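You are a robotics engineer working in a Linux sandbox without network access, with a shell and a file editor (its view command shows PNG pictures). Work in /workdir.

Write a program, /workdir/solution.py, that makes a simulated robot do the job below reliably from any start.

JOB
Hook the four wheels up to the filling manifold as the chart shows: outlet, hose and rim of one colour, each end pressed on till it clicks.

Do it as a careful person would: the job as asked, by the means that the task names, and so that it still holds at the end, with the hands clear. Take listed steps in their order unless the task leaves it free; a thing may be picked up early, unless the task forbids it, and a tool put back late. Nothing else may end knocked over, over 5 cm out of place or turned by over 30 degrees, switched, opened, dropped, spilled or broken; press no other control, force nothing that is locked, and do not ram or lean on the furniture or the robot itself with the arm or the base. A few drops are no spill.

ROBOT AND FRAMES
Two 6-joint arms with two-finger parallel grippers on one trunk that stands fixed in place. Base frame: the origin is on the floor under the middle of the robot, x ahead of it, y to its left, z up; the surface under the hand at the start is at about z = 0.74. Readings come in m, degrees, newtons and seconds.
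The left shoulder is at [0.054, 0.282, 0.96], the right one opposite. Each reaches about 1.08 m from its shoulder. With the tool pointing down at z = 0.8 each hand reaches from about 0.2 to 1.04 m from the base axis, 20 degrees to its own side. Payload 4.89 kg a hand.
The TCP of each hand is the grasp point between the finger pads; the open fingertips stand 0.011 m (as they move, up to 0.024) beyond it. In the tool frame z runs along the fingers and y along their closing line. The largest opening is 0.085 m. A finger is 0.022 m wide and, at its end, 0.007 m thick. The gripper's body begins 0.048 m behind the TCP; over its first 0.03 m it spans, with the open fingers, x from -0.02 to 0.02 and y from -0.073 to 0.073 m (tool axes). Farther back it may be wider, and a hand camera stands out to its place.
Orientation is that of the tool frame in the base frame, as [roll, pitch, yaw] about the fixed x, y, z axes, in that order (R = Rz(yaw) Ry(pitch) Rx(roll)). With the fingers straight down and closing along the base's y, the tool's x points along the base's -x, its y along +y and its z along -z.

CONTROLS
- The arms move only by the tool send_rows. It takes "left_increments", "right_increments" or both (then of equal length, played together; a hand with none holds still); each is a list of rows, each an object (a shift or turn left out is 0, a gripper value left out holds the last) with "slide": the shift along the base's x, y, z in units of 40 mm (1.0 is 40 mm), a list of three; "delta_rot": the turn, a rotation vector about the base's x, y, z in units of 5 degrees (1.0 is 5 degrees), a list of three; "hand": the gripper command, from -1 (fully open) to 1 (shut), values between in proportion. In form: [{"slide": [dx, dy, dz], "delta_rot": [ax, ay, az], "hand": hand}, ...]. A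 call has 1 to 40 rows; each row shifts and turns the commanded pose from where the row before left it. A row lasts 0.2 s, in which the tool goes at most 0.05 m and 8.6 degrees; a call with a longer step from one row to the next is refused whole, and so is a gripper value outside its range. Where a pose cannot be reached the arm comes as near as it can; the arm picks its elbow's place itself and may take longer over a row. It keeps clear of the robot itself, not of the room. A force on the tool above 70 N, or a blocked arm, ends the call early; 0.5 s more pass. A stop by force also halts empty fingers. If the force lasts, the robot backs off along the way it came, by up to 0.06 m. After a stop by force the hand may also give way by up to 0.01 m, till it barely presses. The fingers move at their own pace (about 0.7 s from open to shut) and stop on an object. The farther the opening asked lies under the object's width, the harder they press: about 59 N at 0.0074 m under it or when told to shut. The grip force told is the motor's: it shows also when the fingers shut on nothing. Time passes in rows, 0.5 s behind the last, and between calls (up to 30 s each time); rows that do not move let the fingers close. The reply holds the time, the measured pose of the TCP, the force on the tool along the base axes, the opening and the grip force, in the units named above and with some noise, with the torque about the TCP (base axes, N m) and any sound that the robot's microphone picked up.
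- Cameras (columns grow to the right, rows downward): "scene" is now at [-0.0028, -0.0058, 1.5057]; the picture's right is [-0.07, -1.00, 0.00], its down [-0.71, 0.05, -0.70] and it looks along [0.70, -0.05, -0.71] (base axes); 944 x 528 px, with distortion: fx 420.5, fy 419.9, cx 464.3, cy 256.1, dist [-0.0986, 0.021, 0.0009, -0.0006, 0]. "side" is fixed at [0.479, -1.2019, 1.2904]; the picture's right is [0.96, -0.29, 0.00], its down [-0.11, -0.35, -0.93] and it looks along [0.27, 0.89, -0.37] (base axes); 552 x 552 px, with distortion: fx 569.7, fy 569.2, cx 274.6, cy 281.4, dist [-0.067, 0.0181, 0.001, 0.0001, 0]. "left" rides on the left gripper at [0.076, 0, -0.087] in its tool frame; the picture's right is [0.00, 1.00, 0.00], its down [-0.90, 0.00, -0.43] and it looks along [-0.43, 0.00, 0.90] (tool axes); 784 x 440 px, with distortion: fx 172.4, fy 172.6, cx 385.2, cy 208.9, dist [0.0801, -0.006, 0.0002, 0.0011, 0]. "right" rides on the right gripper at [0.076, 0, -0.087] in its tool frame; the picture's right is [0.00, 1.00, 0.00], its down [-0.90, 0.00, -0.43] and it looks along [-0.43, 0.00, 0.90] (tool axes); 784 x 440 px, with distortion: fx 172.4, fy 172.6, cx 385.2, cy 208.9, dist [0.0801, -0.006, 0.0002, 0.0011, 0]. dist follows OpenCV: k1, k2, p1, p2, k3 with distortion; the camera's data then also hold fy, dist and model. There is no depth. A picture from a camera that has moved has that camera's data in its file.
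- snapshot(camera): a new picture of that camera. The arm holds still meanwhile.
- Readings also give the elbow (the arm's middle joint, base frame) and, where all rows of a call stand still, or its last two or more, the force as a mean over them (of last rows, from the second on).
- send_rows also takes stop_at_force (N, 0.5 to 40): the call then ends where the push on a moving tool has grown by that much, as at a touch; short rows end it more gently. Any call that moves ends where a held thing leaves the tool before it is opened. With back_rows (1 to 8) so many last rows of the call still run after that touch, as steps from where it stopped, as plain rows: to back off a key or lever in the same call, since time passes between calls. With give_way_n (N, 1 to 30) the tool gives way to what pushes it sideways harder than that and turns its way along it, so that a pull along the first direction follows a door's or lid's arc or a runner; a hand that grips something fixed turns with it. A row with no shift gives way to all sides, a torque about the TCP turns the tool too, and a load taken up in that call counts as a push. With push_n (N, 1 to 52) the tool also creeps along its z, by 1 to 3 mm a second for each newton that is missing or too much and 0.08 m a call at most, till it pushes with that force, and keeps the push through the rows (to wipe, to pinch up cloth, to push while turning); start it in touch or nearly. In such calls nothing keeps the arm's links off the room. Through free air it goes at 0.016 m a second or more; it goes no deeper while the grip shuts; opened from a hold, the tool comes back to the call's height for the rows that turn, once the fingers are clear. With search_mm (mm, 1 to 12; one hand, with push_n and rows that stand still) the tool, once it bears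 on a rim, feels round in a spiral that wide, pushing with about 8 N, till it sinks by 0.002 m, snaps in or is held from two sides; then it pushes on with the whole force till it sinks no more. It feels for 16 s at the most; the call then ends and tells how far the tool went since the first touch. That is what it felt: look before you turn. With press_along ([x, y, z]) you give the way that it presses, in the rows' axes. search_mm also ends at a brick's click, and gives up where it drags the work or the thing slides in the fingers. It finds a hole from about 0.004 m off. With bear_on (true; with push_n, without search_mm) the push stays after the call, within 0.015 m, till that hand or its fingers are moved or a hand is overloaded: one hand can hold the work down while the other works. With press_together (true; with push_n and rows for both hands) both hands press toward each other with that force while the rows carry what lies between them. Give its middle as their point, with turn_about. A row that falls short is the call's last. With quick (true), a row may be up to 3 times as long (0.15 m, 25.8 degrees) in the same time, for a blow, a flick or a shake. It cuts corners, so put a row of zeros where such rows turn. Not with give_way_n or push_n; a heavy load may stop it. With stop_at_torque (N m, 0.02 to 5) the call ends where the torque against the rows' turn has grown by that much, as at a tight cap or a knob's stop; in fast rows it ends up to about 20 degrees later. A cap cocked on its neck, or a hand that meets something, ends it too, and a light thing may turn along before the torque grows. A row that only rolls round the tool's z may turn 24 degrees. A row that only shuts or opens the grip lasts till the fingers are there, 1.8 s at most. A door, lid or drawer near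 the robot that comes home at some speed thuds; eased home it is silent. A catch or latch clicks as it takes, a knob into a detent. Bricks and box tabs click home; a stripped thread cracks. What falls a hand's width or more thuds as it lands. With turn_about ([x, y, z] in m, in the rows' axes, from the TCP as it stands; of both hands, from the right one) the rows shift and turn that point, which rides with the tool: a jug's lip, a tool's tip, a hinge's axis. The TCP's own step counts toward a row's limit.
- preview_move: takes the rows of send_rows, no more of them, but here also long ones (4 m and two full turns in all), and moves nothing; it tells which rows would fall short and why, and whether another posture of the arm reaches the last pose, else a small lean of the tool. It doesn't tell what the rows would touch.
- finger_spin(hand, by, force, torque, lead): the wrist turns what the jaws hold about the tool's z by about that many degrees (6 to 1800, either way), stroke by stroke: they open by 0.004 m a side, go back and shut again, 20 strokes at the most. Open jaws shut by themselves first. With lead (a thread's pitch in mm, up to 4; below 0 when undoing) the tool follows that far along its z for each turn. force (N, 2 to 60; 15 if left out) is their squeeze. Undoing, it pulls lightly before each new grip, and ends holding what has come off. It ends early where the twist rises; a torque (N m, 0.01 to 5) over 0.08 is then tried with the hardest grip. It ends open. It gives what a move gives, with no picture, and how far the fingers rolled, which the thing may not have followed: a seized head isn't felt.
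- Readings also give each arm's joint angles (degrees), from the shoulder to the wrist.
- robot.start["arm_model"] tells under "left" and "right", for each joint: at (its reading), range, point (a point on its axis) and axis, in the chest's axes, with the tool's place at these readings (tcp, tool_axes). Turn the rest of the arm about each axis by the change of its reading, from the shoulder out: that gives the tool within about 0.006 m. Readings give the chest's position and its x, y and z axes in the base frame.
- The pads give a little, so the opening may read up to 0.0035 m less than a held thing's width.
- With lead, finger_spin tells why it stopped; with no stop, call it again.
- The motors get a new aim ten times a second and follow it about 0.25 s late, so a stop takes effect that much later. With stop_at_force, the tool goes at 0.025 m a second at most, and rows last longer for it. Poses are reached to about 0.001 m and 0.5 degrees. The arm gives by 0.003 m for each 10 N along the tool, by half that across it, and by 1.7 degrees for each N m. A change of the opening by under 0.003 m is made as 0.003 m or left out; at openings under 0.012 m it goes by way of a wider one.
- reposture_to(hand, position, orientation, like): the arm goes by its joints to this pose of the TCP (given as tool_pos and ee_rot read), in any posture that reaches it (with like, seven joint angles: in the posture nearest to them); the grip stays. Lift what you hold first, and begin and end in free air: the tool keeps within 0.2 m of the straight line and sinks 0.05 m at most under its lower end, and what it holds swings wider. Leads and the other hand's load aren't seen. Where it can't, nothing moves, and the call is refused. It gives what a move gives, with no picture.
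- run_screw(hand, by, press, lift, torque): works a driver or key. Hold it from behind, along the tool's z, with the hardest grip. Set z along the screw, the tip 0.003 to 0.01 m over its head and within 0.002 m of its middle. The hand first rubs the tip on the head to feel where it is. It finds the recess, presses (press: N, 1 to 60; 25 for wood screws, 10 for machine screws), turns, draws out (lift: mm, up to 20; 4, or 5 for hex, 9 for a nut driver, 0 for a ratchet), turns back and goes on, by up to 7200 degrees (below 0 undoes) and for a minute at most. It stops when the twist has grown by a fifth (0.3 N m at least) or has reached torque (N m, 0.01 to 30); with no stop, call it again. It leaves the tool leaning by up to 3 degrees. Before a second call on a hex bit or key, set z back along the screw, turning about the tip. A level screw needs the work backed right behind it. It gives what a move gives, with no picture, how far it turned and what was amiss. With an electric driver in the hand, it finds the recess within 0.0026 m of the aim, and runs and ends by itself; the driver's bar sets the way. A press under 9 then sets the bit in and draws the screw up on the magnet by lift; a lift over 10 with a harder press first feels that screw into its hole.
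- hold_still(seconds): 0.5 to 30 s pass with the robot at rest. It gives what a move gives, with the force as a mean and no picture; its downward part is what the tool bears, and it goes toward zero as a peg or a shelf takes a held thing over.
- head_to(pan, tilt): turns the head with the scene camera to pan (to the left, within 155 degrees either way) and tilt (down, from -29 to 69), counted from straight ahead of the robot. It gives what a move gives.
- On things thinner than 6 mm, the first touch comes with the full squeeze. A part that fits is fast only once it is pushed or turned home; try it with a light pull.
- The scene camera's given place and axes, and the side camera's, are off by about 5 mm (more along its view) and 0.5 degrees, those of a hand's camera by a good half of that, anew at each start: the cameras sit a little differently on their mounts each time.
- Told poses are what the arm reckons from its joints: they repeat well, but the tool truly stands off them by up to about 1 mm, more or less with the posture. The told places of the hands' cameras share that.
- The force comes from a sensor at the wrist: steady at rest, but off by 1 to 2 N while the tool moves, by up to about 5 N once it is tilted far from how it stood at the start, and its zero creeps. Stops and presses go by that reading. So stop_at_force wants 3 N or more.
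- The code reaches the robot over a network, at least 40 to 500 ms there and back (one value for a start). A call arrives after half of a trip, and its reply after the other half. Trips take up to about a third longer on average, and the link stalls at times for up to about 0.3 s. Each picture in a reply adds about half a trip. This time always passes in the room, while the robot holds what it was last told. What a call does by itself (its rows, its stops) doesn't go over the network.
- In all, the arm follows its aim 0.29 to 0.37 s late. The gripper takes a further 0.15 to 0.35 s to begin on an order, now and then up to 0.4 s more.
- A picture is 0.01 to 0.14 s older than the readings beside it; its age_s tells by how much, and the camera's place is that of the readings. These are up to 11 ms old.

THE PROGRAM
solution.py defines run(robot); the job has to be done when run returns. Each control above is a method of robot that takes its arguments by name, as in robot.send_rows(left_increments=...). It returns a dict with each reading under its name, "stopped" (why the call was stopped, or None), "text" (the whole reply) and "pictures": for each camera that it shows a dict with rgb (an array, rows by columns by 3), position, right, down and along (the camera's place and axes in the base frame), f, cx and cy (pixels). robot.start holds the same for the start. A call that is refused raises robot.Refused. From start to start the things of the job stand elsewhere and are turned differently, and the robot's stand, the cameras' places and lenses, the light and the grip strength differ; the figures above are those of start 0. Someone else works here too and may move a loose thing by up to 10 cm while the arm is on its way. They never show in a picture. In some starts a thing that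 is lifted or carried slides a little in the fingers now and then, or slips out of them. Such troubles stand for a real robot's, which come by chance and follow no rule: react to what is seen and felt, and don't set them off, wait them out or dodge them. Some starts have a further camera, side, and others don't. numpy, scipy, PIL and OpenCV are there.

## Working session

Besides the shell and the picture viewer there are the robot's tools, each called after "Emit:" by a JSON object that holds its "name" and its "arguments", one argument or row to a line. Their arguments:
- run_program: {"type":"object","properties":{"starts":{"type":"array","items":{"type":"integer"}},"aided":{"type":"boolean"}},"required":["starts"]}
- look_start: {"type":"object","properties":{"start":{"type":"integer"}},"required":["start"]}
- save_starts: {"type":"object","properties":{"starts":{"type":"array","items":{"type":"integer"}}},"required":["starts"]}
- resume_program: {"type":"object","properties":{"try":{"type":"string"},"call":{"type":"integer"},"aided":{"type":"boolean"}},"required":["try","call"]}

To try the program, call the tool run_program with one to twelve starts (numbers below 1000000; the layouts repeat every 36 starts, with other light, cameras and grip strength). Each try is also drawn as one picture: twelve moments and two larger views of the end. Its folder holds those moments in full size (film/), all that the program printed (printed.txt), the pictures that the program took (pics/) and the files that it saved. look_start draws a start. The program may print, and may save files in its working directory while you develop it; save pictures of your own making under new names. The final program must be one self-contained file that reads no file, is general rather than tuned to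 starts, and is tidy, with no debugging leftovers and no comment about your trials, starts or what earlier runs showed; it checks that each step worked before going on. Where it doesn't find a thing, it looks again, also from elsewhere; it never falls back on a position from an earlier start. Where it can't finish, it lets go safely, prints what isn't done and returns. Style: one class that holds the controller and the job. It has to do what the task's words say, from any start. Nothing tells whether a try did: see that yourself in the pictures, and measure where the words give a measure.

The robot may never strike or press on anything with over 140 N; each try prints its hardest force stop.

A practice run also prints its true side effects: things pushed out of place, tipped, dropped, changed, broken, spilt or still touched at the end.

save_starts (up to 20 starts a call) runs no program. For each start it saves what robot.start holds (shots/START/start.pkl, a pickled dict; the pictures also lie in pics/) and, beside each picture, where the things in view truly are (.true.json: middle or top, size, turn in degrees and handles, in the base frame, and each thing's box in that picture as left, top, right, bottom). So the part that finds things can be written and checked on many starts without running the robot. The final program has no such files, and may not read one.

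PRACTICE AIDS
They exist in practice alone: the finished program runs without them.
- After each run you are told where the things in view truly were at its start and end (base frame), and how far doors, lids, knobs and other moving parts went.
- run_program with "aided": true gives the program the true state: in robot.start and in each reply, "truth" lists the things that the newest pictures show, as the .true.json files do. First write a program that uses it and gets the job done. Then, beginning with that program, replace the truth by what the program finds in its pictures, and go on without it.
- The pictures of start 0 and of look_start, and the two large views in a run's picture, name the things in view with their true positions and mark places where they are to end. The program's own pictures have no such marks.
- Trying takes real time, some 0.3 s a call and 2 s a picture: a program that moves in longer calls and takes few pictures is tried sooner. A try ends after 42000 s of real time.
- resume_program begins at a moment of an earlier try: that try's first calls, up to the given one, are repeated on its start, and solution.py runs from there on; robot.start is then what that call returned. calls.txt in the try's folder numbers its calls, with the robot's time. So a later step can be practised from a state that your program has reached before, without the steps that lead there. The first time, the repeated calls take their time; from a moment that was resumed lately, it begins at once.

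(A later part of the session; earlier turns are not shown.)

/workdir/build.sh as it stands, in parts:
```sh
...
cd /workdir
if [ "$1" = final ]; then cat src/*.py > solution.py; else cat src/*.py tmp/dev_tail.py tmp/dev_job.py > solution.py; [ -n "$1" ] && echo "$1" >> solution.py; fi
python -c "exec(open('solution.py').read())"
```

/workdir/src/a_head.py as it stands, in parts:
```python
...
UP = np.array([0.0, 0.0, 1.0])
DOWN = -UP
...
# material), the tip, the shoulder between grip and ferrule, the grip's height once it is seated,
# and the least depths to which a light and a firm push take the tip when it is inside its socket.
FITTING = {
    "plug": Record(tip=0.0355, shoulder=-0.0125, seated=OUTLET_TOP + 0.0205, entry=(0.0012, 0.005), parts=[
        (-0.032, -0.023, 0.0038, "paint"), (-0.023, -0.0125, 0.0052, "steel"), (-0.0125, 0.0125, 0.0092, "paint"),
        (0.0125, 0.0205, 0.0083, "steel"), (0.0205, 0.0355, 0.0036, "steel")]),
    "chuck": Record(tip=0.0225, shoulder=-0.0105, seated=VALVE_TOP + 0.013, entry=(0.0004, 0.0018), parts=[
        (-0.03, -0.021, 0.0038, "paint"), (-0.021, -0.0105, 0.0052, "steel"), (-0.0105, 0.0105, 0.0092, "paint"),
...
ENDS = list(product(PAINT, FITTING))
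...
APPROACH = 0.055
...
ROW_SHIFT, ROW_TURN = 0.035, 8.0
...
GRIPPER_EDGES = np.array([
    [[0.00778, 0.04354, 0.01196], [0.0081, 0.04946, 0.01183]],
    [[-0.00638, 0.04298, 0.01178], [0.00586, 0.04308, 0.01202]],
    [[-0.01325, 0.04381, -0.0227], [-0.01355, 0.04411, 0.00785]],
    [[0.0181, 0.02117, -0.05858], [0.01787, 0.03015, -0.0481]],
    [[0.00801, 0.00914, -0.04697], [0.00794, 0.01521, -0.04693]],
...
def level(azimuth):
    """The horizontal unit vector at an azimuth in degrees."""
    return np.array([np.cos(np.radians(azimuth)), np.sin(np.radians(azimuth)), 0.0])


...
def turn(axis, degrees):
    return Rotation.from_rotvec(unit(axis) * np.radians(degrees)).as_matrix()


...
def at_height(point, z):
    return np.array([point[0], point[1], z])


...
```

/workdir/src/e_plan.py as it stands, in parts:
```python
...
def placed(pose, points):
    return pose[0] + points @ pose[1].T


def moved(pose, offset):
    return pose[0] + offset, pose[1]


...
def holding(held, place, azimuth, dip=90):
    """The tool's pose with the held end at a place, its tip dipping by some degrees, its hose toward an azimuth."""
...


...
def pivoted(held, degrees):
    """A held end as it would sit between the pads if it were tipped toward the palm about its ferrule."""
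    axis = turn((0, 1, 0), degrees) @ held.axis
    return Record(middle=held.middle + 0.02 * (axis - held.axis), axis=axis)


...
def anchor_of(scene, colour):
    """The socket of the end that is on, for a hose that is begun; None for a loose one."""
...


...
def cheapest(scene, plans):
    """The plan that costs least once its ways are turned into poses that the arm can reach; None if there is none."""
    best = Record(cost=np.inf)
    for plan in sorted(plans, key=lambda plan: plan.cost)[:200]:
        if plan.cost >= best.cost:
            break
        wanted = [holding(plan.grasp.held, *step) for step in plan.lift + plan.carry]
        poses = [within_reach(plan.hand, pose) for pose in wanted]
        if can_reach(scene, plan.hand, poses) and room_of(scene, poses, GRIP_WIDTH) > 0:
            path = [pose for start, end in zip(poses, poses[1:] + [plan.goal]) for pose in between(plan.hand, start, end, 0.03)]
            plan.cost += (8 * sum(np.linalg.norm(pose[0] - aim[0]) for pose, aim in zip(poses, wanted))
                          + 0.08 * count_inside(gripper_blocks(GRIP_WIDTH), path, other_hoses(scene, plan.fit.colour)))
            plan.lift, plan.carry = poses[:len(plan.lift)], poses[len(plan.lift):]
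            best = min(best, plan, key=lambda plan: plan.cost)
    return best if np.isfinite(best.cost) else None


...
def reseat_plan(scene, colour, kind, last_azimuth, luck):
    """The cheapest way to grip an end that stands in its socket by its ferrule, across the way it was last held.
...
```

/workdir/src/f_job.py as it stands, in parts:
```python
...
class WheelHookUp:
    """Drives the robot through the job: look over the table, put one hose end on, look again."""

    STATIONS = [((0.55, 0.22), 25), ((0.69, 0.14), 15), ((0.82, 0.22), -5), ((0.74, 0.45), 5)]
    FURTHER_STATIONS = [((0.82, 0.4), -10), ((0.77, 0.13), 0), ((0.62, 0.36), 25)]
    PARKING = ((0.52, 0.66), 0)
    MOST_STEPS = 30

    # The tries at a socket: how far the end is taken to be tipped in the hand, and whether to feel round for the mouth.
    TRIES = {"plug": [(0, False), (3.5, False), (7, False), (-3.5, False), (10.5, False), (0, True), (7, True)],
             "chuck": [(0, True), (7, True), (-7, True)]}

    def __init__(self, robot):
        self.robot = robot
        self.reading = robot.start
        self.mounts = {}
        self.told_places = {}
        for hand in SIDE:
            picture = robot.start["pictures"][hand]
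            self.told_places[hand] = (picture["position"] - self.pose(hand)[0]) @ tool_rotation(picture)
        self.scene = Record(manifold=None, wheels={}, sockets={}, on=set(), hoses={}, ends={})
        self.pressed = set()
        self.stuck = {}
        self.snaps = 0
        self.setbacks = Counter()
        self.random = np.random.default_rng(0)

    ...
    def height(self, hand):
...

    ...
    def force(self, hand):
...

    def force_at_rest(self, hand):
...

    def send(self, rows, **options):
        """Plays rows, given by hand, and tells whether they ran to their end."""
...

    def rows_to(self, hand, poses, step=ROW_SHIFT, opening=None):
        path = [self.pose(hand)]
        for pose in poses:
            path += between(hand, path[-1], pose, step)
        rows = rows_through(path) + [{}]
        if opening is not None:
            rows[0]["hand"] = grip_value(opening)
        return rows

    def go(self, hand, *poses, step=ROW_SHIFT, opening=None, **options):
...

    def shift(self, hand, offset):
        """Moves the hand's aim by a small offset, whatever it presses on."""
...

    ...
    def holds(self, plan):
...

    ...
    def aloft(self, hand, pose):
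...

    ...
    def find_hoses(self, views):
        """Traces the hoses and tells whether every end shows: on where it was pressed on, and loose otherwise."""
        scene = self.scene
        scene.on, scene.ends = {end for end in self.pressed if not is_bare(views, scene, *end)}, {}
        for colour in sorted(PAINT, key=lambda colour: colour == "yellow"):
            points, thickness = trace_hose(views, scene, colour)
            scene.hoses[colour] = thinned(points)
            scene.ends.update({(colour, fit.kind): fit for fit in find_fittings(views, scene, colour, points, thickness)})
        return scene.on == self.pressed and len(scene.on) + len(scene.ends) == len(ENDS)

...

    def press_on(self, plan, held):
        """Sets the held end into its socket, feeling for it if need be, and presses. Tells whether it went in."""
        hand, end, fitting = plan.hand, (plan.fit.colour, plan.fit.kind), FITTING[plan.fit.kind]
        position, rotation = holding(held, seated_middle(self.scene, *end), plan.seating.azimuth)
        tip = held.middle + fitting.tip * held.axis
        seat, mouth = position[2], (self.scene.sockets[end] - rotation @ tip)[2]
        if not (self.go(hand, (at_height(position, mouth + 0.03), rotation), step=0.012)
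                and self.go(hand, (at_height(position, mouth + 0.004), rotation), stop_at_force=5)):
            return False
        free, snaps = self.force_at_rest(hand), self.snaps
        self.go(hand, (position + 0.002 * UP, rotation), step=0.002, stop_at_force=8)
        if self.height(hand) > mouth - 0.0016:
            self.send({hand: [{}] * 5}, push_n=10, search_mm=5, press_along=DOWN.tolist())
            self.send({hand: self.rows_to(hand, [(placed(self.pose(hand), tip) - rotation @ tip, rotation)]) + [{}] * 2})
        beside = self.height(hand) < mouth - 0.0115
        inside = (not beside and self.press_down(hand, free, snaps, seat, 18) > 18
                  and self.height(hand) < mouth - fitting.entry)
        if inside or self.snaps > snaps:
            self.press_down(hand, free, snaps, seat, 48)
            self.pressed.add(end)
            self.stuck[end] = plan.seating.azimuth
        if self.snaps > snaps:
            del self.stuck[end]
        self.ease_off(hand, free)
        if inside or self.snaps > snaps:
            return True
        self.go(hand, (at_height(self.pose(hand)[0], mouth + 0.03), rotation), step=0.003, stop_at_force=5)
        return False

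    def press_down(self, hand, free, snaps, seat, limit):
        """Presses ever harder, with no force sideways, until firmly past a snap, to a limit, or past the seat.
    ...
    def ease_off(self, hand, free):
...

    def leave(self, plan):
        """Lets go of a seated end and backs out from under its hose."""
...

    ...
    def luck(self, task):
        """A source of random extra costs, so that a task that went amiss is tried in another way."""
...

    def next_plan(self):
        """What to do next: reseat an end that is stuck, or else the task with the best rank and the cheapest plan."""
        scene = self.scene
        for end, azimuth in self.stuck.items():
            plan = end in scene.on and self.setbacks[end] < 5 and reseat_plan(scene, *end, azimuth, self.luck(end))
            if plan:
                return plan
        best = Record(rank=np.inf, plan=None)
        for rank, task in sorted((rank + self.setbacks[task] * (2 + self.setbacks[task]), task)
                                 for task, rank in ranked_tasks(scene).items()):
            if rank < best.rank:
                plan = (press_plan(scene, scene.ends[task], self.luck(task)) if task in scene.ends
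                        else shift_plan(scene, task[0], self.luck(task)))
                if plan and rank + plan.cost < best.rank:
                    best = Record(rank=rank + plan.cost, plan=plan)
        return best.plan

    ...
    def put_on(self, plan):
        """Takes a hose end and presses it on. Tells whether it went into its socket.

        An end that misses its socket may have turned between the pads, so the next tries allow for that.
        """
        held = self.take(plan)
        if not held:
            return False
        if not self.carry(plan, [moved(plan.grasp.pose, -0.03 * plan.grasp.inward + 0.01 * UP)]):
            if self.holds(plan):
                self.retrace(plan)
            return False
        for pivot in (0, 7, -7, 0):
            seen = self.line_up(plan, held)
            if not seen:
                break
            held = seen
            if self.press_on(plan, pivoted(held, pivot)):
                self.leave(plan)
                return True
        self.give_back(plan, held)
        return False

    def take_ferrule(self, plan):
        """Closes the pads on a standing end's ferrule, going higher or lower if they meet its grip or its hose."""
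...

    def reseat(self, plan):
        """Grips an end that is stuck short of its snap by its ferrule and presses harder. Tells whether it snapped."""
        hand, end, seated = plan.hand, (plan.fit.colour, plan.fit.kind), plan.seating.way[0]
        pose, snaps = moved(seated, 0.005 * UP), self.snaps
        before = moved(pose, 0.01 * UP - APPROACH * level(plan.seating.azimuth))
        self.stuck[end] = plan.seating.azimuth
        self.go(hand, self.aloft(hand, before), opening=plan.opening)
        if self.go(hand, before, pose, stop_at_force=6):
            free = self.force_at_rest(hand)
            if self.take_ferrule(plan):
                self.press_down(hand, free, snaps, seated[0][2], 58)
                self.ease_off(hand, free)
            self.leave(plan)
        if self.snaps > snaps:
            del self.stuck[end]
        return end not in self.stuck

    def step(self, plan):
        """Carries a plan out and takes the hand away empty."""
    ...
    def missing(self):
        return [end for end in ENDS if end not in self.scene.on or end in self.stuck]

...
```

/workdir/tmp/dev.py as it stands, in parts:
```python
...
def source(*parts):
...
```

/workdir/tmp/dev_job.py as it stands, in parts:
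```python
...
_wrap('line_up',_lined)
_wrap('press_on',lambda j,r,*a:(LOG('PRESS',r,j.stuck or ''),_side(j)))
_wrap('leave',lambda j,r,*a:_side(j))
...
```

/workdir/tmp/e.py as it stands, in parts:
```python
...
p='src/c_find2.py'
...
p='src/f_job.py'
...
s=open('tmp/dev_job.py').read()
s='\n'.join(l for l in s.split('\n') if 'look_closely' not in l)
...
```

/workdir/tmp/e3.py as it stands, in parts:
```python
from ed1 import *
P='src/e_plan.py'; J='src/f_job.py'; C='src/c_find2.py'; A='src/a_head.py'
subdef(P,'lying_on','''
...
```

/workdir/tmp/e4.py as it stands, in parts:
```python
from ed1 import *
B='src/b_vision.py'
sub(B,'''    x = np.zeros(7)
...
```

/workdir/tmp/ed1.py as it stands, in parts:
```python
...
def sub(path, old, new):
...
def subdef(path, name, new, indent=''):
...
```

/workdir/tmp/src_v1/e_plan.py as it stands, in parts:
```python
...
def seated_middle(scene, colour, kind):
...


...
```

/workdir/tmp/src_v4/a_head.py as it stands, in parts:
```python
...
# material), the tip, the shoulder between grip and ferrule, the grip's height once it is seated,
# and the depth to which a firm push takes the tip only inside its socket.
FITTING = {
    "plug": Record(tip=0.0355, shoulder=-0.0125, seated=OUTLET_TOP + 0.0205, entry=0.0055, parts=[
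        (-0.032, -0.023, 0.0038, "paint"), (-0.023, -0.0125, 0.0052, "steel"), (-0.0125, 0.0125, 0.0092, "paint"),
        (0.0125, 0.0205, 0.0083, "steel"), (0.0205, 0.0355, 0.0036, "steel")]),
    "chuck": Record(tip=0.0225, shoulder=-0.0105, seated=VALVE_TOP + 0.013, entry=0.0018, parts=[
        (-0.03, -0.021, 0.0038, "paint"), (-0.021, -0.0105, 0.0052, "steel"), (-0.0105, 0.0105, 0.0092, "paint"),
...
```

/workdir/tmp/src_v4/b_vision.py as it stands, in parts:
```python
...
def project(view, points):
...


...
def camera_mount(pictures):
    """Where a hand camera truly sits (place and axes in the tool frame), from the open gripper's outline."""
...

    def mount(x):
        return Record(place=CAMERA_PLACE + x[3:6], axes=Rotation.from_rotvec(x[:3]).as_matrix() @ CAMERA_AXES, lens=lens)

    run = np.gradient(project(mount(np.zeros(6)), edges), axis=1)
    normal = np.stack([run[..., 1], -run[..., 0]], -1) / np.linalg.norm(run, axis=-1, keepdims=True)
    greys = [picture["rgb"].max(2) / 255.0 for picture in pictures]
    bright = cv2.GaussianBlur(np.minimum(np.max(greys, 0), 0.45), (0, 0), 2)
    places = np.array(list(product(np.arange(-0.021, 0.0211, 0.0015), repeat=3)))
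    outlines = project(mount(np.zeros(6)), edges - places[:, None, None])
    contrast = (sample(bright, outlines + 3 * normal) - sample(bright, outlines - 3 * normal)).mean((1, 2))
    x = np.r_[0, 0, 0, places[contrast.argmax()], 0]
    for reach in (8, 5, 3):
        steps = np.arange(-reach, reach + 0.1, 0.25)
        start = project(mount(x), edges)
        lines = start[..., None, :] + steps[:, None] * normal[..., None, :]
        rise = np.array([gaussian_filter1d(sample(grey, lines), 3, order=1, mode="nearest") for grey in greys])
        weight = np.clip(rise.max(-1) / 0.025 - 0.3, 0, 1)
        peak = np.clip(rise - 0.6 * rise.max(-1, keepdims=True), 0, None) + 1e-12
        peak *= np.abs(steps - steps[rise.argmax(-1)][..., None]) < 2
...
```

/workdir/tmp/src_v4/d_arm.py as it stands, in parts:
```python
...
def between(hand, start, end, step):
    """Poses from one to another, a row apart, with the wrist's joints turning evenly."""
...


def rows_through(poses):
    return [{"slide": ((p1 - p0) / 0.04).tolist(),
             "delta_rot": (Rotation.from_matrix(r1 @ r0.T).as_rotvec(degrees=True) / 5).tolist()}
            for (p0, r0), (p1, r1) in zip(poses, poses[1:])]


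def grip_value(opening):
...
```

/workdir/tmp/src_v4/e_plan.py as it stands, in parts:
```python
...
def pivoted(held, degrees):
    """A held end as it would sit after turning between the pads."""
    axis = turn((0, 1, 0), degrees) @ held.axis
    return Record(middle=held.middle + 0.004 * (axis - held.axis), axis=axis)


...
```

```bash
cd /workdir && cat tmp/ed1.py && cp tmp/src_v4/* src/ && PYTHONPATH=tmp python3 - <<'E'
from ed1 import *
I='    '
sub('src/a_head.py','''# and the depth to which a firm push takes the tip only inside its socket.
''','''# and the least depths to which a light and a firm push take the tip when it is inside its socket.
''')
sub('src/a_head.py','entry=0.0055','entry=(0.0012, 0.005)')
sub('src/a_head.py','entry=0.0018','entry=(0.0004, 0.0018)')
sub('src/e_plan.py','''    """A held end as it would sit after turning between the pads."""
    axis = turn((0, 1, 0), degrees) @ held.axis
    return Record(middle=held.middle + 0.004 * (axis - held.axis), axis=axis)''','''    """A held end as it would sit between the pads if it were tipped toward the palm about its ferrule."""
    axis = turn((0, 1, 0), degrees) @ held.axis
    return Record(middle=held.middle + 0.02 * (axis - held.axis), axis=axis)''')
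sub('src/f_job.py','''    MOST_STEPS = 30
''','''    MOST_STEPS = 30

    # The tries at a socket: how far the end is taken to be tipped in the hand, and whether to feel round for the mouth.
    TRIES = {"plug": [(0, False), (3.5, False), (7, False), (-3.5, False), (10.5, False), (0, True), (7, True)],
             "chuck": [(0, True), (7, True), (-7, True)]}
''')
subdef('src/f_job.py','press_on','''    def press_on(self, plan, held, search):
        """Sets the held end into its socket and presses. Tells whether it went in; if not, it is lifted off again."""
        hand, end, fitting = plan.hand, (plan.fit.colour, plan.fit.kind), FITTING[plan.fit.kind]
        position, rotation = holding(held, seated_middle(self.scene, *end), plan.seating.azimuth)
        tip = held.middle + fitting.tip * held.axis
        mouth = (self.scene.sockets[end] - rotation @ tip)[2]
        if not (self.go(hand, (at_height(position, mouth + 0.03), rotation), step=0.012)
                and self.go(hand, (at_height(position, mouth + 0.004), rotation), stop_at_force=5)):
            return False
        press = Record(hand=hand, free=self.force_at_rest(hand), snaps=self.snaps, seat=position[2])
        self.go(hand, (position + 0.002 * UP, rotation), step=0.002, stop_at_force=8)
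        if search and self.height(hand) > mouth - 0.0016:
            self.send({hand: [{}] * 5}, push_n=10, search_mm=5, press_along=DOWN.tolist())
            self.send({hand: self.rows_to(hand, [(placed(self.pose(hand), tip) - rotation @ tip, rotation)]) + [{}] * 2})
        inside = self.enters(press, mouth, *fitting.entry) or self.snaps > press.snaps
        if inside:
            self.press_down(press, 48)
            self.pressed[end] = Record(azimuth=plan.seating.azimuth, snapped=self.snaps > press.snaps)
        self.ease_off(press)
        if not inside:
            self.go(hand, (at_height(self.pose(hand)[0], mouth + 0.03), rotation), step=0.003, stop_at_force=5)
        return inside

    def enters(self, press, mouth, light_depth, firm_depth):
        """Pushes lightly, then firmly, and tells whether the end is in its socket: not on the mouth, nor slid off it."""
        hand, start = press.hand, self.pose(press.hand)[0]
        self.press_down(press, 8)
        depth, drift = mouth - self.height(hand), np.linalg.norm((self.pose(hand)[0] - start)[:2])
        return (light_depth < depth < 0.0116 - drift / 2
                and self.press_down(press, 18) > 18 and mouth - self.height(hand) > firm_depth)
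''',I)
subdef('src/f_job.py','press_down','''    def press_down(self, press, limit):
        """Presses ever harder, with no force sideways, until firmly past a snap, to a limit, or past the seat.

        The press holds the force on the free tool and the snaps heard before it. Gives the last push.
        """
        for _ in range(25):
            load = self.force(press.hand) - press.free
            enough = min(limit, 24) if self.snaps > press.snaps else limit
            if load[2] > enough or self.height(press.hand) < press.seat - 0.003:
                break
            self.shift(press.hand, 0.003 * DOWN + 0.0002 * load * (1, 1, 0))
        return load[2]
''',I)
subdef('src/f_job.py','ease_off','''    def ease_off(self, press):
        for _ in range(6):
            load = self.force(press.hand) - press.free
            if np.linalg.norm(load) < 3:
                break
            self.shift(press.hand, load * (0.0002, 0.0002, 0.0005))
''',I)
sub('src/f_job.py','''        self.pressed = set()
        self.stuck = {}
''','''        self.pressed = {}
''')
sub('src/f_job.py','''        return scene.on == self.pressed and len(scene.on) + len(scene.ends) == len(ENDS)''','''        for end, fit in scene.ends.items():
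            if np.linalg.norm(fit.middle - seated_middle(scene, *end)) > 0.02:
                self.pressed.pop(end, None)
        return scene.on == set(self.pressed) and len(scene.on) + len(scene.ends) == len(ENDS)''')
sub('src/f_job.py','''        for end, azimuth in self.stuck.items():
            plan = end in scene.on and self.setbacks[end] < 5 and reseat_plan(scene, *end, azimuth, self.luck(end))
''','''        for end in self.missing():
            plan = (end in scene.on and self.setbacks[end] < 6
                    and reseat_plan(scene, *end, self.pressed[end].azimuth, self.luck(end)))
''')
sub('src/f_job.py','''        An end that misses its socket may have turned between the pads, so the next tries allow for that.
''','''        The camera cannot see how an end is tipped between the pads, so the tries after a miss allow for that.
''')
sub('src/f_job.py','''        for pivot in (0, 7, -7, 0):
''','''        for pivot, search in self.TRIES[plan.fit.kind]:
''')
sub('src/f_job.py','self.press_on(plan, pivoted(held, pivot))','self.press_on(plan, pivoted(held, pivot), search)')
subdef('src/f_job.py','reseat','''    def reseat(self, plan):
        """Grips an end that is stuck short of its snap by its ferrule and presses harder. Tells whether it snapped."""
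        hand, end, seated = plan.hand, (plan.fit.colour, plan.fit.kind), plan.seating.way[0]
        pose, state = moved(seated, 0.005 * UP), self.pressed[end]
        before = moved(pose, 0.01 * UP - APPROACH * level(plan.seating.azimuth))
        state.azimuth = plan.seating.azimuth
        self.go(hand, self.aloft(hand, before), opening=plan.opening)
        if self.go(hand, before, pose, stop_at_force=6):
            press = Record(hand=hand, free=self.force_at_rest(hand), snaps=self.snaps, seat=seated[0][2])
            if self.take_ferrule(plan):
                self.press_down(press, 58)
                self.ease_off(press)
                state.snapped = self.snaps > press.snaps
            elif self.setbacks[end]:
                del self.pressed[end]
            self.leave(plan)
        return state.snapped
''',I)
sub('src/f_job.py','''if end not in self.scene.on or end in self.stuck]''','''if end not in self.scene.on or not self.pressed[end].snapped]''')
subdef('src/f_job.py','rows_to','''    def rows_to(self, hand, poses, step=ROW_SHIFT, opening=None):
        rows = rows_through(path_through(hand, [self.pose(hand), *poses], step)) + [{}]
        if opening is not None:
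            rows[0]["hand"] = grip_value(opening)
        return rows
''',I)
sub('src/d_arm.py','''def rows_through(poses):''','''def path_through(hand, poses, step):
    """Poses a row apart that lead through some given ones."""
    return poses[:1] + [pose for start, end in zip(poses, poses[1:]) for pose in between(hand, start, end, step)]


def rows_through(poses):''')
sub('src/e_plan.py','''            path = [pose for start, end in zip(poses, poses[1:] + [plan.goal]) for pose in between(plan.hand, start, end, 0.03)]
''','''            path = path_through(plan.hand, poses + [plan.goal], 0.03)
''')
subdef('src/f_job.py','carry','''    def lead(self, plan, poses, step, **options):
        """Takes what is held through some poses. One stop by force is passed over: the sensor drifts as the wrist turns."""
        path = path_through(plan.hand, [self.pose(plan.hand), *poses], step)
        for _ in range(2):
            position, rotation = self.pose(plan.hand)
            passed = np.argmin([np.linalg.norm(p - position) + 0.05 * np.linalg.norm(r - rotation) for p, r in path[:-1]])
            arrived = self.go(plan.hand, *path[passed + 1:], step=step, **options)
            if arrived or not self.holds(plan):
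                break
        return arrived and self.holds(plan)

    def carry(self, plan, way_out=()):
        """Lifts what is held and brings it near its place, minding the pull of a hose that lies or is on."""
        tied = {} if anchor_of(self.scene, plan.fit.colour) is None else {"stop_at_force": 8}
        return self.lead(plan, [*way_out, *plan.lift], ROW_SHIFT, stop_at_force=7) and self.lead(plan, plan.carry, 0.018, **tied)
''',I)
sub('tmp/dev_job.py',"j.stuck or ''","[e for e,s in j.pressed.items() if not s.snapped] or ''") if "j.stuck" in open('tmp/dev_job.py').read() else 0
E
grep -n "stuck" src/*.py; ./build.sh; diff tmp/src_v4/f_job.py src/f_job.py | head -20; cat tmp/m1.py
```

```text
import re
def sub(path, old, new):
    s=open(path).read(); assert s.count(old)==1,(path,s.count(old),old[:60]); open(path,'w').write(s.replace(old,new))
def subdef(path, name, new, indent=''):
    s=open(path).read()
    m=re.search(r'^%sdef %s\(.*?(?=^%s(?:def |# ----|class |@|[A-Z_]+ = )|^def |\Z)'%(indent,name,indent), s, re.S|re.M); assert m,name
    gap='\n\n\n' if not indent else '\n\n'
    rest=s[m.end():]
    if indent and rest.startswith('def '): gap='\n\n\n'
    open(path,'w').write(s[:m.start()]+(new.strip('\n')+(gap if rest else '\n') if new else '')+rest)
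src/f_job.py:314:        """What to do next: reseat an end that is stuck, or else the task with the best rank and the cheapest plan."""
src/f_job.py:375:        """Grips an end that is stuck short of its snap by its ferrule and presses harder. Tells whether it snapped."""
11a12,15
>     # The tries at a socket: how far the end is taken to be tipped in the hand, and whether to feel round for the mouth.
>     TRIES = {"plug": [(0, False), (3.5, False), (7, False), (-3.5, False), (10.5, False), (0, True), (7, True)],
>              "chuck": [(0, True), (7, True), (-7, True)]}
> 
21,22c25
<         self.pressed = set()
<         self.stuck = {}
---
>         self.pressed = {}
58,61c61
<         path = [self.pose(hand)]
<         for pose in poses:
<             path += between(hand, path[-1], pose, step)
<         rows = rows_through(path) + [{}]
---
>         rows = rows_through(path_through(hand, [self.pose(hand), *poses], step)) + [{}]
152c152,155
<         return scene.on == self.pressed and len(scene.on) + len(scene.ends) == len(ENDS)
---
import sys; sys.path.insert(0,'tmp')
from dev import *
exec(source()); G=globals()
import json
def first_pictures(run):
    out=[]; f=open(f'{run}/calls.pkl','rb')
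    for _ in range(14): out.append(pickle.load(f))
    files=sorted(x for x in glob.glob(f'{run}/pics/*.png') if not os.path.basename(x).startswith('000')); k=0; P={'left':[],'right':[]}
    for name,kw,r in out:
        if name=='snapshot':
            for cam,p in r['pictures'].items():
                p['rgb']=cv2.imread(files[k])[:,:,::-1].copy(); k+=1; P.setdefault(cam,[]).append(p)
    return P
if __name__=='__main__':
  for run in sys.argv[1:]:
    P=first_pictures(run)
    for h in SIDE:
        m=camera_mount(P[h][:4]); print(run,h,len(P[h]),'rot',Rotation.from_matrix(m.axes@CAMERA_AXES.T).as_rotvec(degrees=True).round(2),'pos',(1000*(m.place-CAMERA_PLACE)).round(1),'f %.0f'%m.lens.f,m.lens.dist[:2], 'mean',P[h][0]['rgb'].mean().round())
```

```bash
cd /workdir && PYTHONPATH=tmp python3 - <<'E'
from ed1 import *
sub('src/f_job.py','''                del self.pressed[end]
''','''                del self.pressed[end]
                self.scene.on.remove(end)
''')
E
cat tmp/m3.py; python3 tmp/m3.py 2>&1 | tail -45
```

```text
import sys; sys.path.insert(0,'tmp')
from dev import *
exec(source()); G=globals()
for d in sorted(glob.glob('shots/2??')):
    st=pickle.load(open(d+'/start.pkl','rb')); out=d
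    for h in SIDE:
        m=camera_mount([st['pictures'][h]]); out+=' | %s %s'%(Rotation.from_matrix(m.axes@CAMERA_AXES.T).as_rotvec(degrees=True).round(2),(1000*(m.place-CAMERA_PLACE)).round(1))
    print(out,list(st['pictures']))
shots/200 | [-0.   -0.02  0.13] [ 5.   1.1 -6.8] | [ 0.   -0.01  0.01] [ 1.2  0.3 -1.4] ['scene', 'right', 'left', 'side']
shots/201 | [-0.    0.01  0.02] [ 2.4 -2.5 -6.2] | [ 0.   -0.01 -0.01] [ 2.9  1.6 -1.5] ['scene', 'right', 'left', 'side']
shots/202 | [-0.    0.02  0.01] [-1.4 -1.4 -2. ] | [ 0.01 -0.05  0.01] [-4.8 -1.6  5.5] ['scene', 'right', 'left', 'side']
shots/203 | [ 0.   -0.02  0.01] [3.  0.8 2.7] | [ 0.01 -0.07 -0.01] [-2.2 -0.4  0.8] ['scene', 'right', 'left', 'side']
shots/204 | [ 0.    0.04 -0.  ] [-2.4 -1.8  2.1] | [0.   0.01 0.  ] [ 1.6  0.1 -0.5] ['scene', 'right', 'left', 'side']
shots/205 | [-0.   -0.03  0.19] [ 2.4  0.4 -0.7] | [ 0.    0.01 -0.  ] [ 0.2 -3.3 -2. ] ['scene', 'right', 'left', 'side']
shots/206 | [0.01 0.   0.01] [ 0.7 -0.2  3.3] | [ 0.   -0.16  0.01] [2.2 0.5 1.1] ['scene', 'right', 'left', 'side']
shots/207 | [-0.    0.02  0.04] [-1.7  0.4 -3.3] | [ 0.   -0.4   0.13] [-3.8  1.9 -0.4] ['scene', 'right', 'left', 'side']
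shots/208 | [ 0.    0.   -0.01] [-1.6 -0.8  2.1] | [ 0.01  0.01 -0.01] [-1.8 -0.3  0.5] ['scene', 'right', 'left', 'side']
shots/209 | [-0.   -0.02  0.16] [-1.5  0.9 -1.8] | [ 0.01 -0.01 -0.  ] [ 0.3 -2.3  0.2] ['scene', 'right', 'left', 'side']
shots/210 | [ 0.   -0.    0.13] [ 2.9 -0.4 -1.7] | [0.   0.   0.01] [ 1.7  1.6 -1.1] ['scene', 'right', 'left', 'side']
shots/211 | [-0.   -0.06  0.01] [ 2.7  0.3 -1.1] | [-0. -0. -0.] [-1.5 -1.2 -4.8] ['scene', 'right', 'left', 'side']
shots/212 | [0.   0.01 0.03] [ 0.7 -1.   6. ] | [-0.   -0.01 -0.03] [ 1.2 -2.2 -6.2] ['scene', 'right', 'left', 'side']
shots/213 | [-0.   -0.01 -0.02] [-0.1  1.1  6.6] | [ 0.   -0.    0.01] [ 1.5 -0.1 -0.2] ['scene', 'right', 'left', 'side']
shots/214 | [-0.   -0.11 -0.01] [ 2.  -0.9  0.2] | [0.01 0.03 0.  ] [-3.1  2.4  8. ] ['scene', 'right', 'left', 'side']
shots/215 | [-0.   -0.    0.01] [ 0.8  2.2 -1.3] | [0.01 0.03 0.01] [-3.1 -0.1  1.2] ['scene', 'right', 'left', 'side']
shots/216 | [-0.01 -0.02 -0.01] [ 2.1 -2.1 -3.7] | [ 0.  -0.1 -0. ] [-2.7 -3.3 -1.2] ['scene', 'right', 'left', 'side']
shots/217 | [-0.    0.   -0.01] [-0.6 -0.2 -1. ] | [ 0.   -0.44  0.  ] [ 0.6  3.9 -1. ] ['scene', 'right', 'left', 'side']
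shots/218 | [ 0.   -0.03  0.04] [-3.  -1.4 -2.5] | [-0.01  0.01 -0.01] [-1.3 -0.8 -2.3] ['scene', 'right', 'left', 'side']
shots/219 | [ 0.   -0.11 -0.  ] [4.  2.9 2.2] | [-0. -0.  0.] [-0.  0.  0.] ['scene', 'right', 'left', 'side']
```

```bash
cd /workdir && cat tmp/m2.py; python3 - <<'E'
import sys; sys.path.insert(0,'tmp')
from dev import *
exec(source())
st=pickle.load(open('shots/219/start.pkl','rb')); p=st['pictures']['right']; print(p['rgb'].shape,{k:v for k,v in p.items() if k!='rgb'})
m=camera_mount([p]); im=cv2.resize(p['rgb'][:,:,::-1],None,fx=2,fy=2)
for e in np.concatenate([GRIPPER_EDGES,GRIPPER_EDGES*(1,-1,1)]):
    uv=project(m,e)*2+0.5; cv2.line(im,tuple(uv[0].astype(int)),tuple(uv[1].astype(int)),(0,0,255),1)
cv2.imwrite('tmp/o.png',im)
E
```

```text
import sys; sys.path.insert(0,'tmp')
from m1 import *
rows=[]
for run in sys.argv[1:]:
    P=first_pictures(run); row=[]
    for h in SIDE:
        m=camera_mount(P[h][:4]); im=np.max([p['rgb'] for p in P[h][:4]],0)[:,:,::-1].copy(); im=cv2.resize(im,None,fx=2,fy=2)
        for e in np.concatenate([GRIPPER_EDGES,GRIPPER_EDGES*(1,-1,1)]):
            uv=project(m,np.linspace(e[0],e[1],7))*2+0.5
            for q in uv: cv2.circle(im,tuple(q.round().astype(int)),1,(0,255,0),-1)
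        row.append(im[400:,400:1200])
    rows.append(np.hstack(row))
cv2.imwrite('tmp/o.png',np.vstack(rows))
(440, 784, 3) {'position': array([ 0.5212, -0.12  ,  1.1651]), 'right': array([-0.0007,  1.    , -0.    ]), 'down': array([0.9031, 0.0006, 0.4295]), 'along': array([ 0.4295,  0.0003, -0.9031]), 'f': 172.4, 'cx': 385.2, 'cy': 208.9, 'fy': 172.6, 'dist': array([ 0.0801, -0.006 ,  0.0002,  0.0011,  0.    ]), 'model': 'radial', 'age_s': 0.028}
```

View /workdir/tmp/o.png

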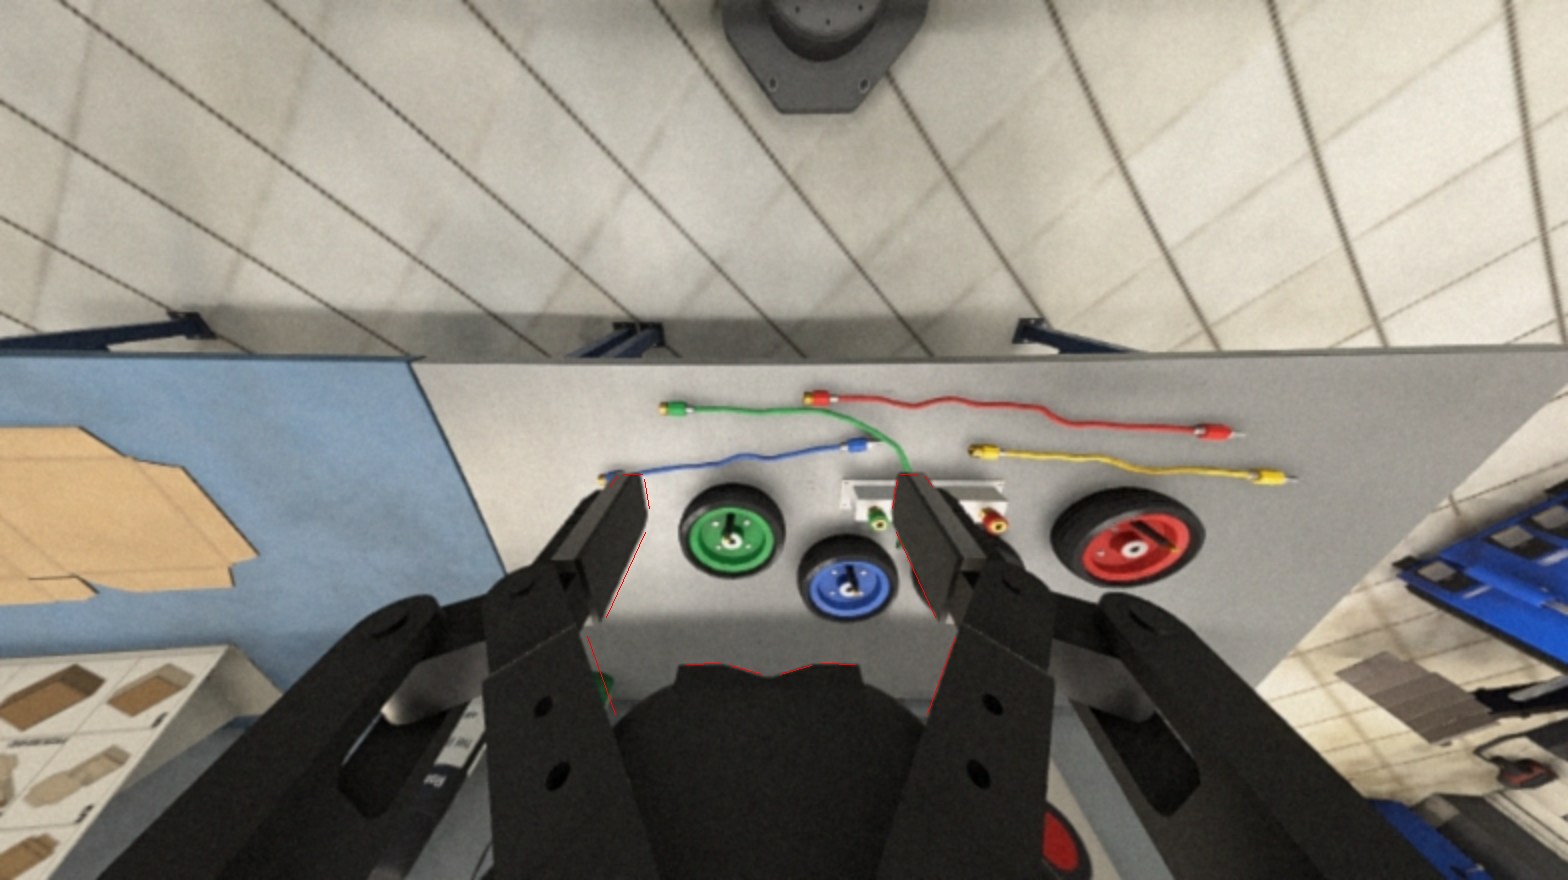

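```bash
cd /workdir && PYTHONPATH=tmp python3 - <<'E'
from ed1 import *
sub('src/b_vision.py','''    places = np.array(list(product(np.arange(-0.021, 0.0211, 0.0015), repeat=3)))
''','''    places = 0.0015 * np.array(list(product(range(-9, 10), range(-9, 10), range(-14, 15))))
''')
sub('src/b_vision.py','places[contrast.argmax()], 0]','places[contrast.argmax()], 0.5]')
E
python3 tmp/m3.py 2>&1 | tail -4; python3 tmp/m1.py runs/020_start42 runs/020_start38; ./build.sh "WheelHookUp.MOST_STEPS=20"
```

```text
shots/216 | [-0.01 -0.02 -0.01] [ 2.1 -2.1 -3.7] | [ 0.  -0.1 -0. ] [-2.7 -3.3 -1.2] ['scene', 'right', 'left', 'side']
shots/217 | [-0.    0.   -0.01] [-0.6 -0.2 -1. ] | [ 0.   -0.44  0.  ] [ 0.6  3.9 -1. ] ['scene', 'right', 'left', 'side']
shots/218 | [ 0.   -0.03  0.04] [-3.  -1.4 -2.5] | [-0.01  0.01 -0.01] [-1.3 -0.8 -2.3] ['scene', 'right', 'left', 'side']
shots/219 | [ 0.   -0.11 -0.  ] [4.  2.9 2.2] | [ 0.   -0.02 -0.  ] [-1.5  0.6  1. ] ['scene', 'right', 'left', 'side']
runs/020_start42 left 4 rot [-0.    0.    0.01] pos [-2.1  0.9 -1.3] f 172 [ 0.0801 -0.006 ] mean 110.0
runs/020_start42 right 4 rot [-0.   -0.01 -0.04] pos [-4.2 -0.7 10.9] f 172 [ 0.0801 -0.006 ] mean 120.0
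runs/020_start38 left 4 rot [ 0.   -0.09  0.  ] pos [ 2.9 -2.1 -0.9] f 172 [ 0.0801 -0.006 ] mean 138.0
runs/020_start38 right 4 rot [-0.   -0.01 -0.09] pos [ 1.  -0.2 -1.5] f 172 [ 0.0801 -0.006 ] mean 132.0
```

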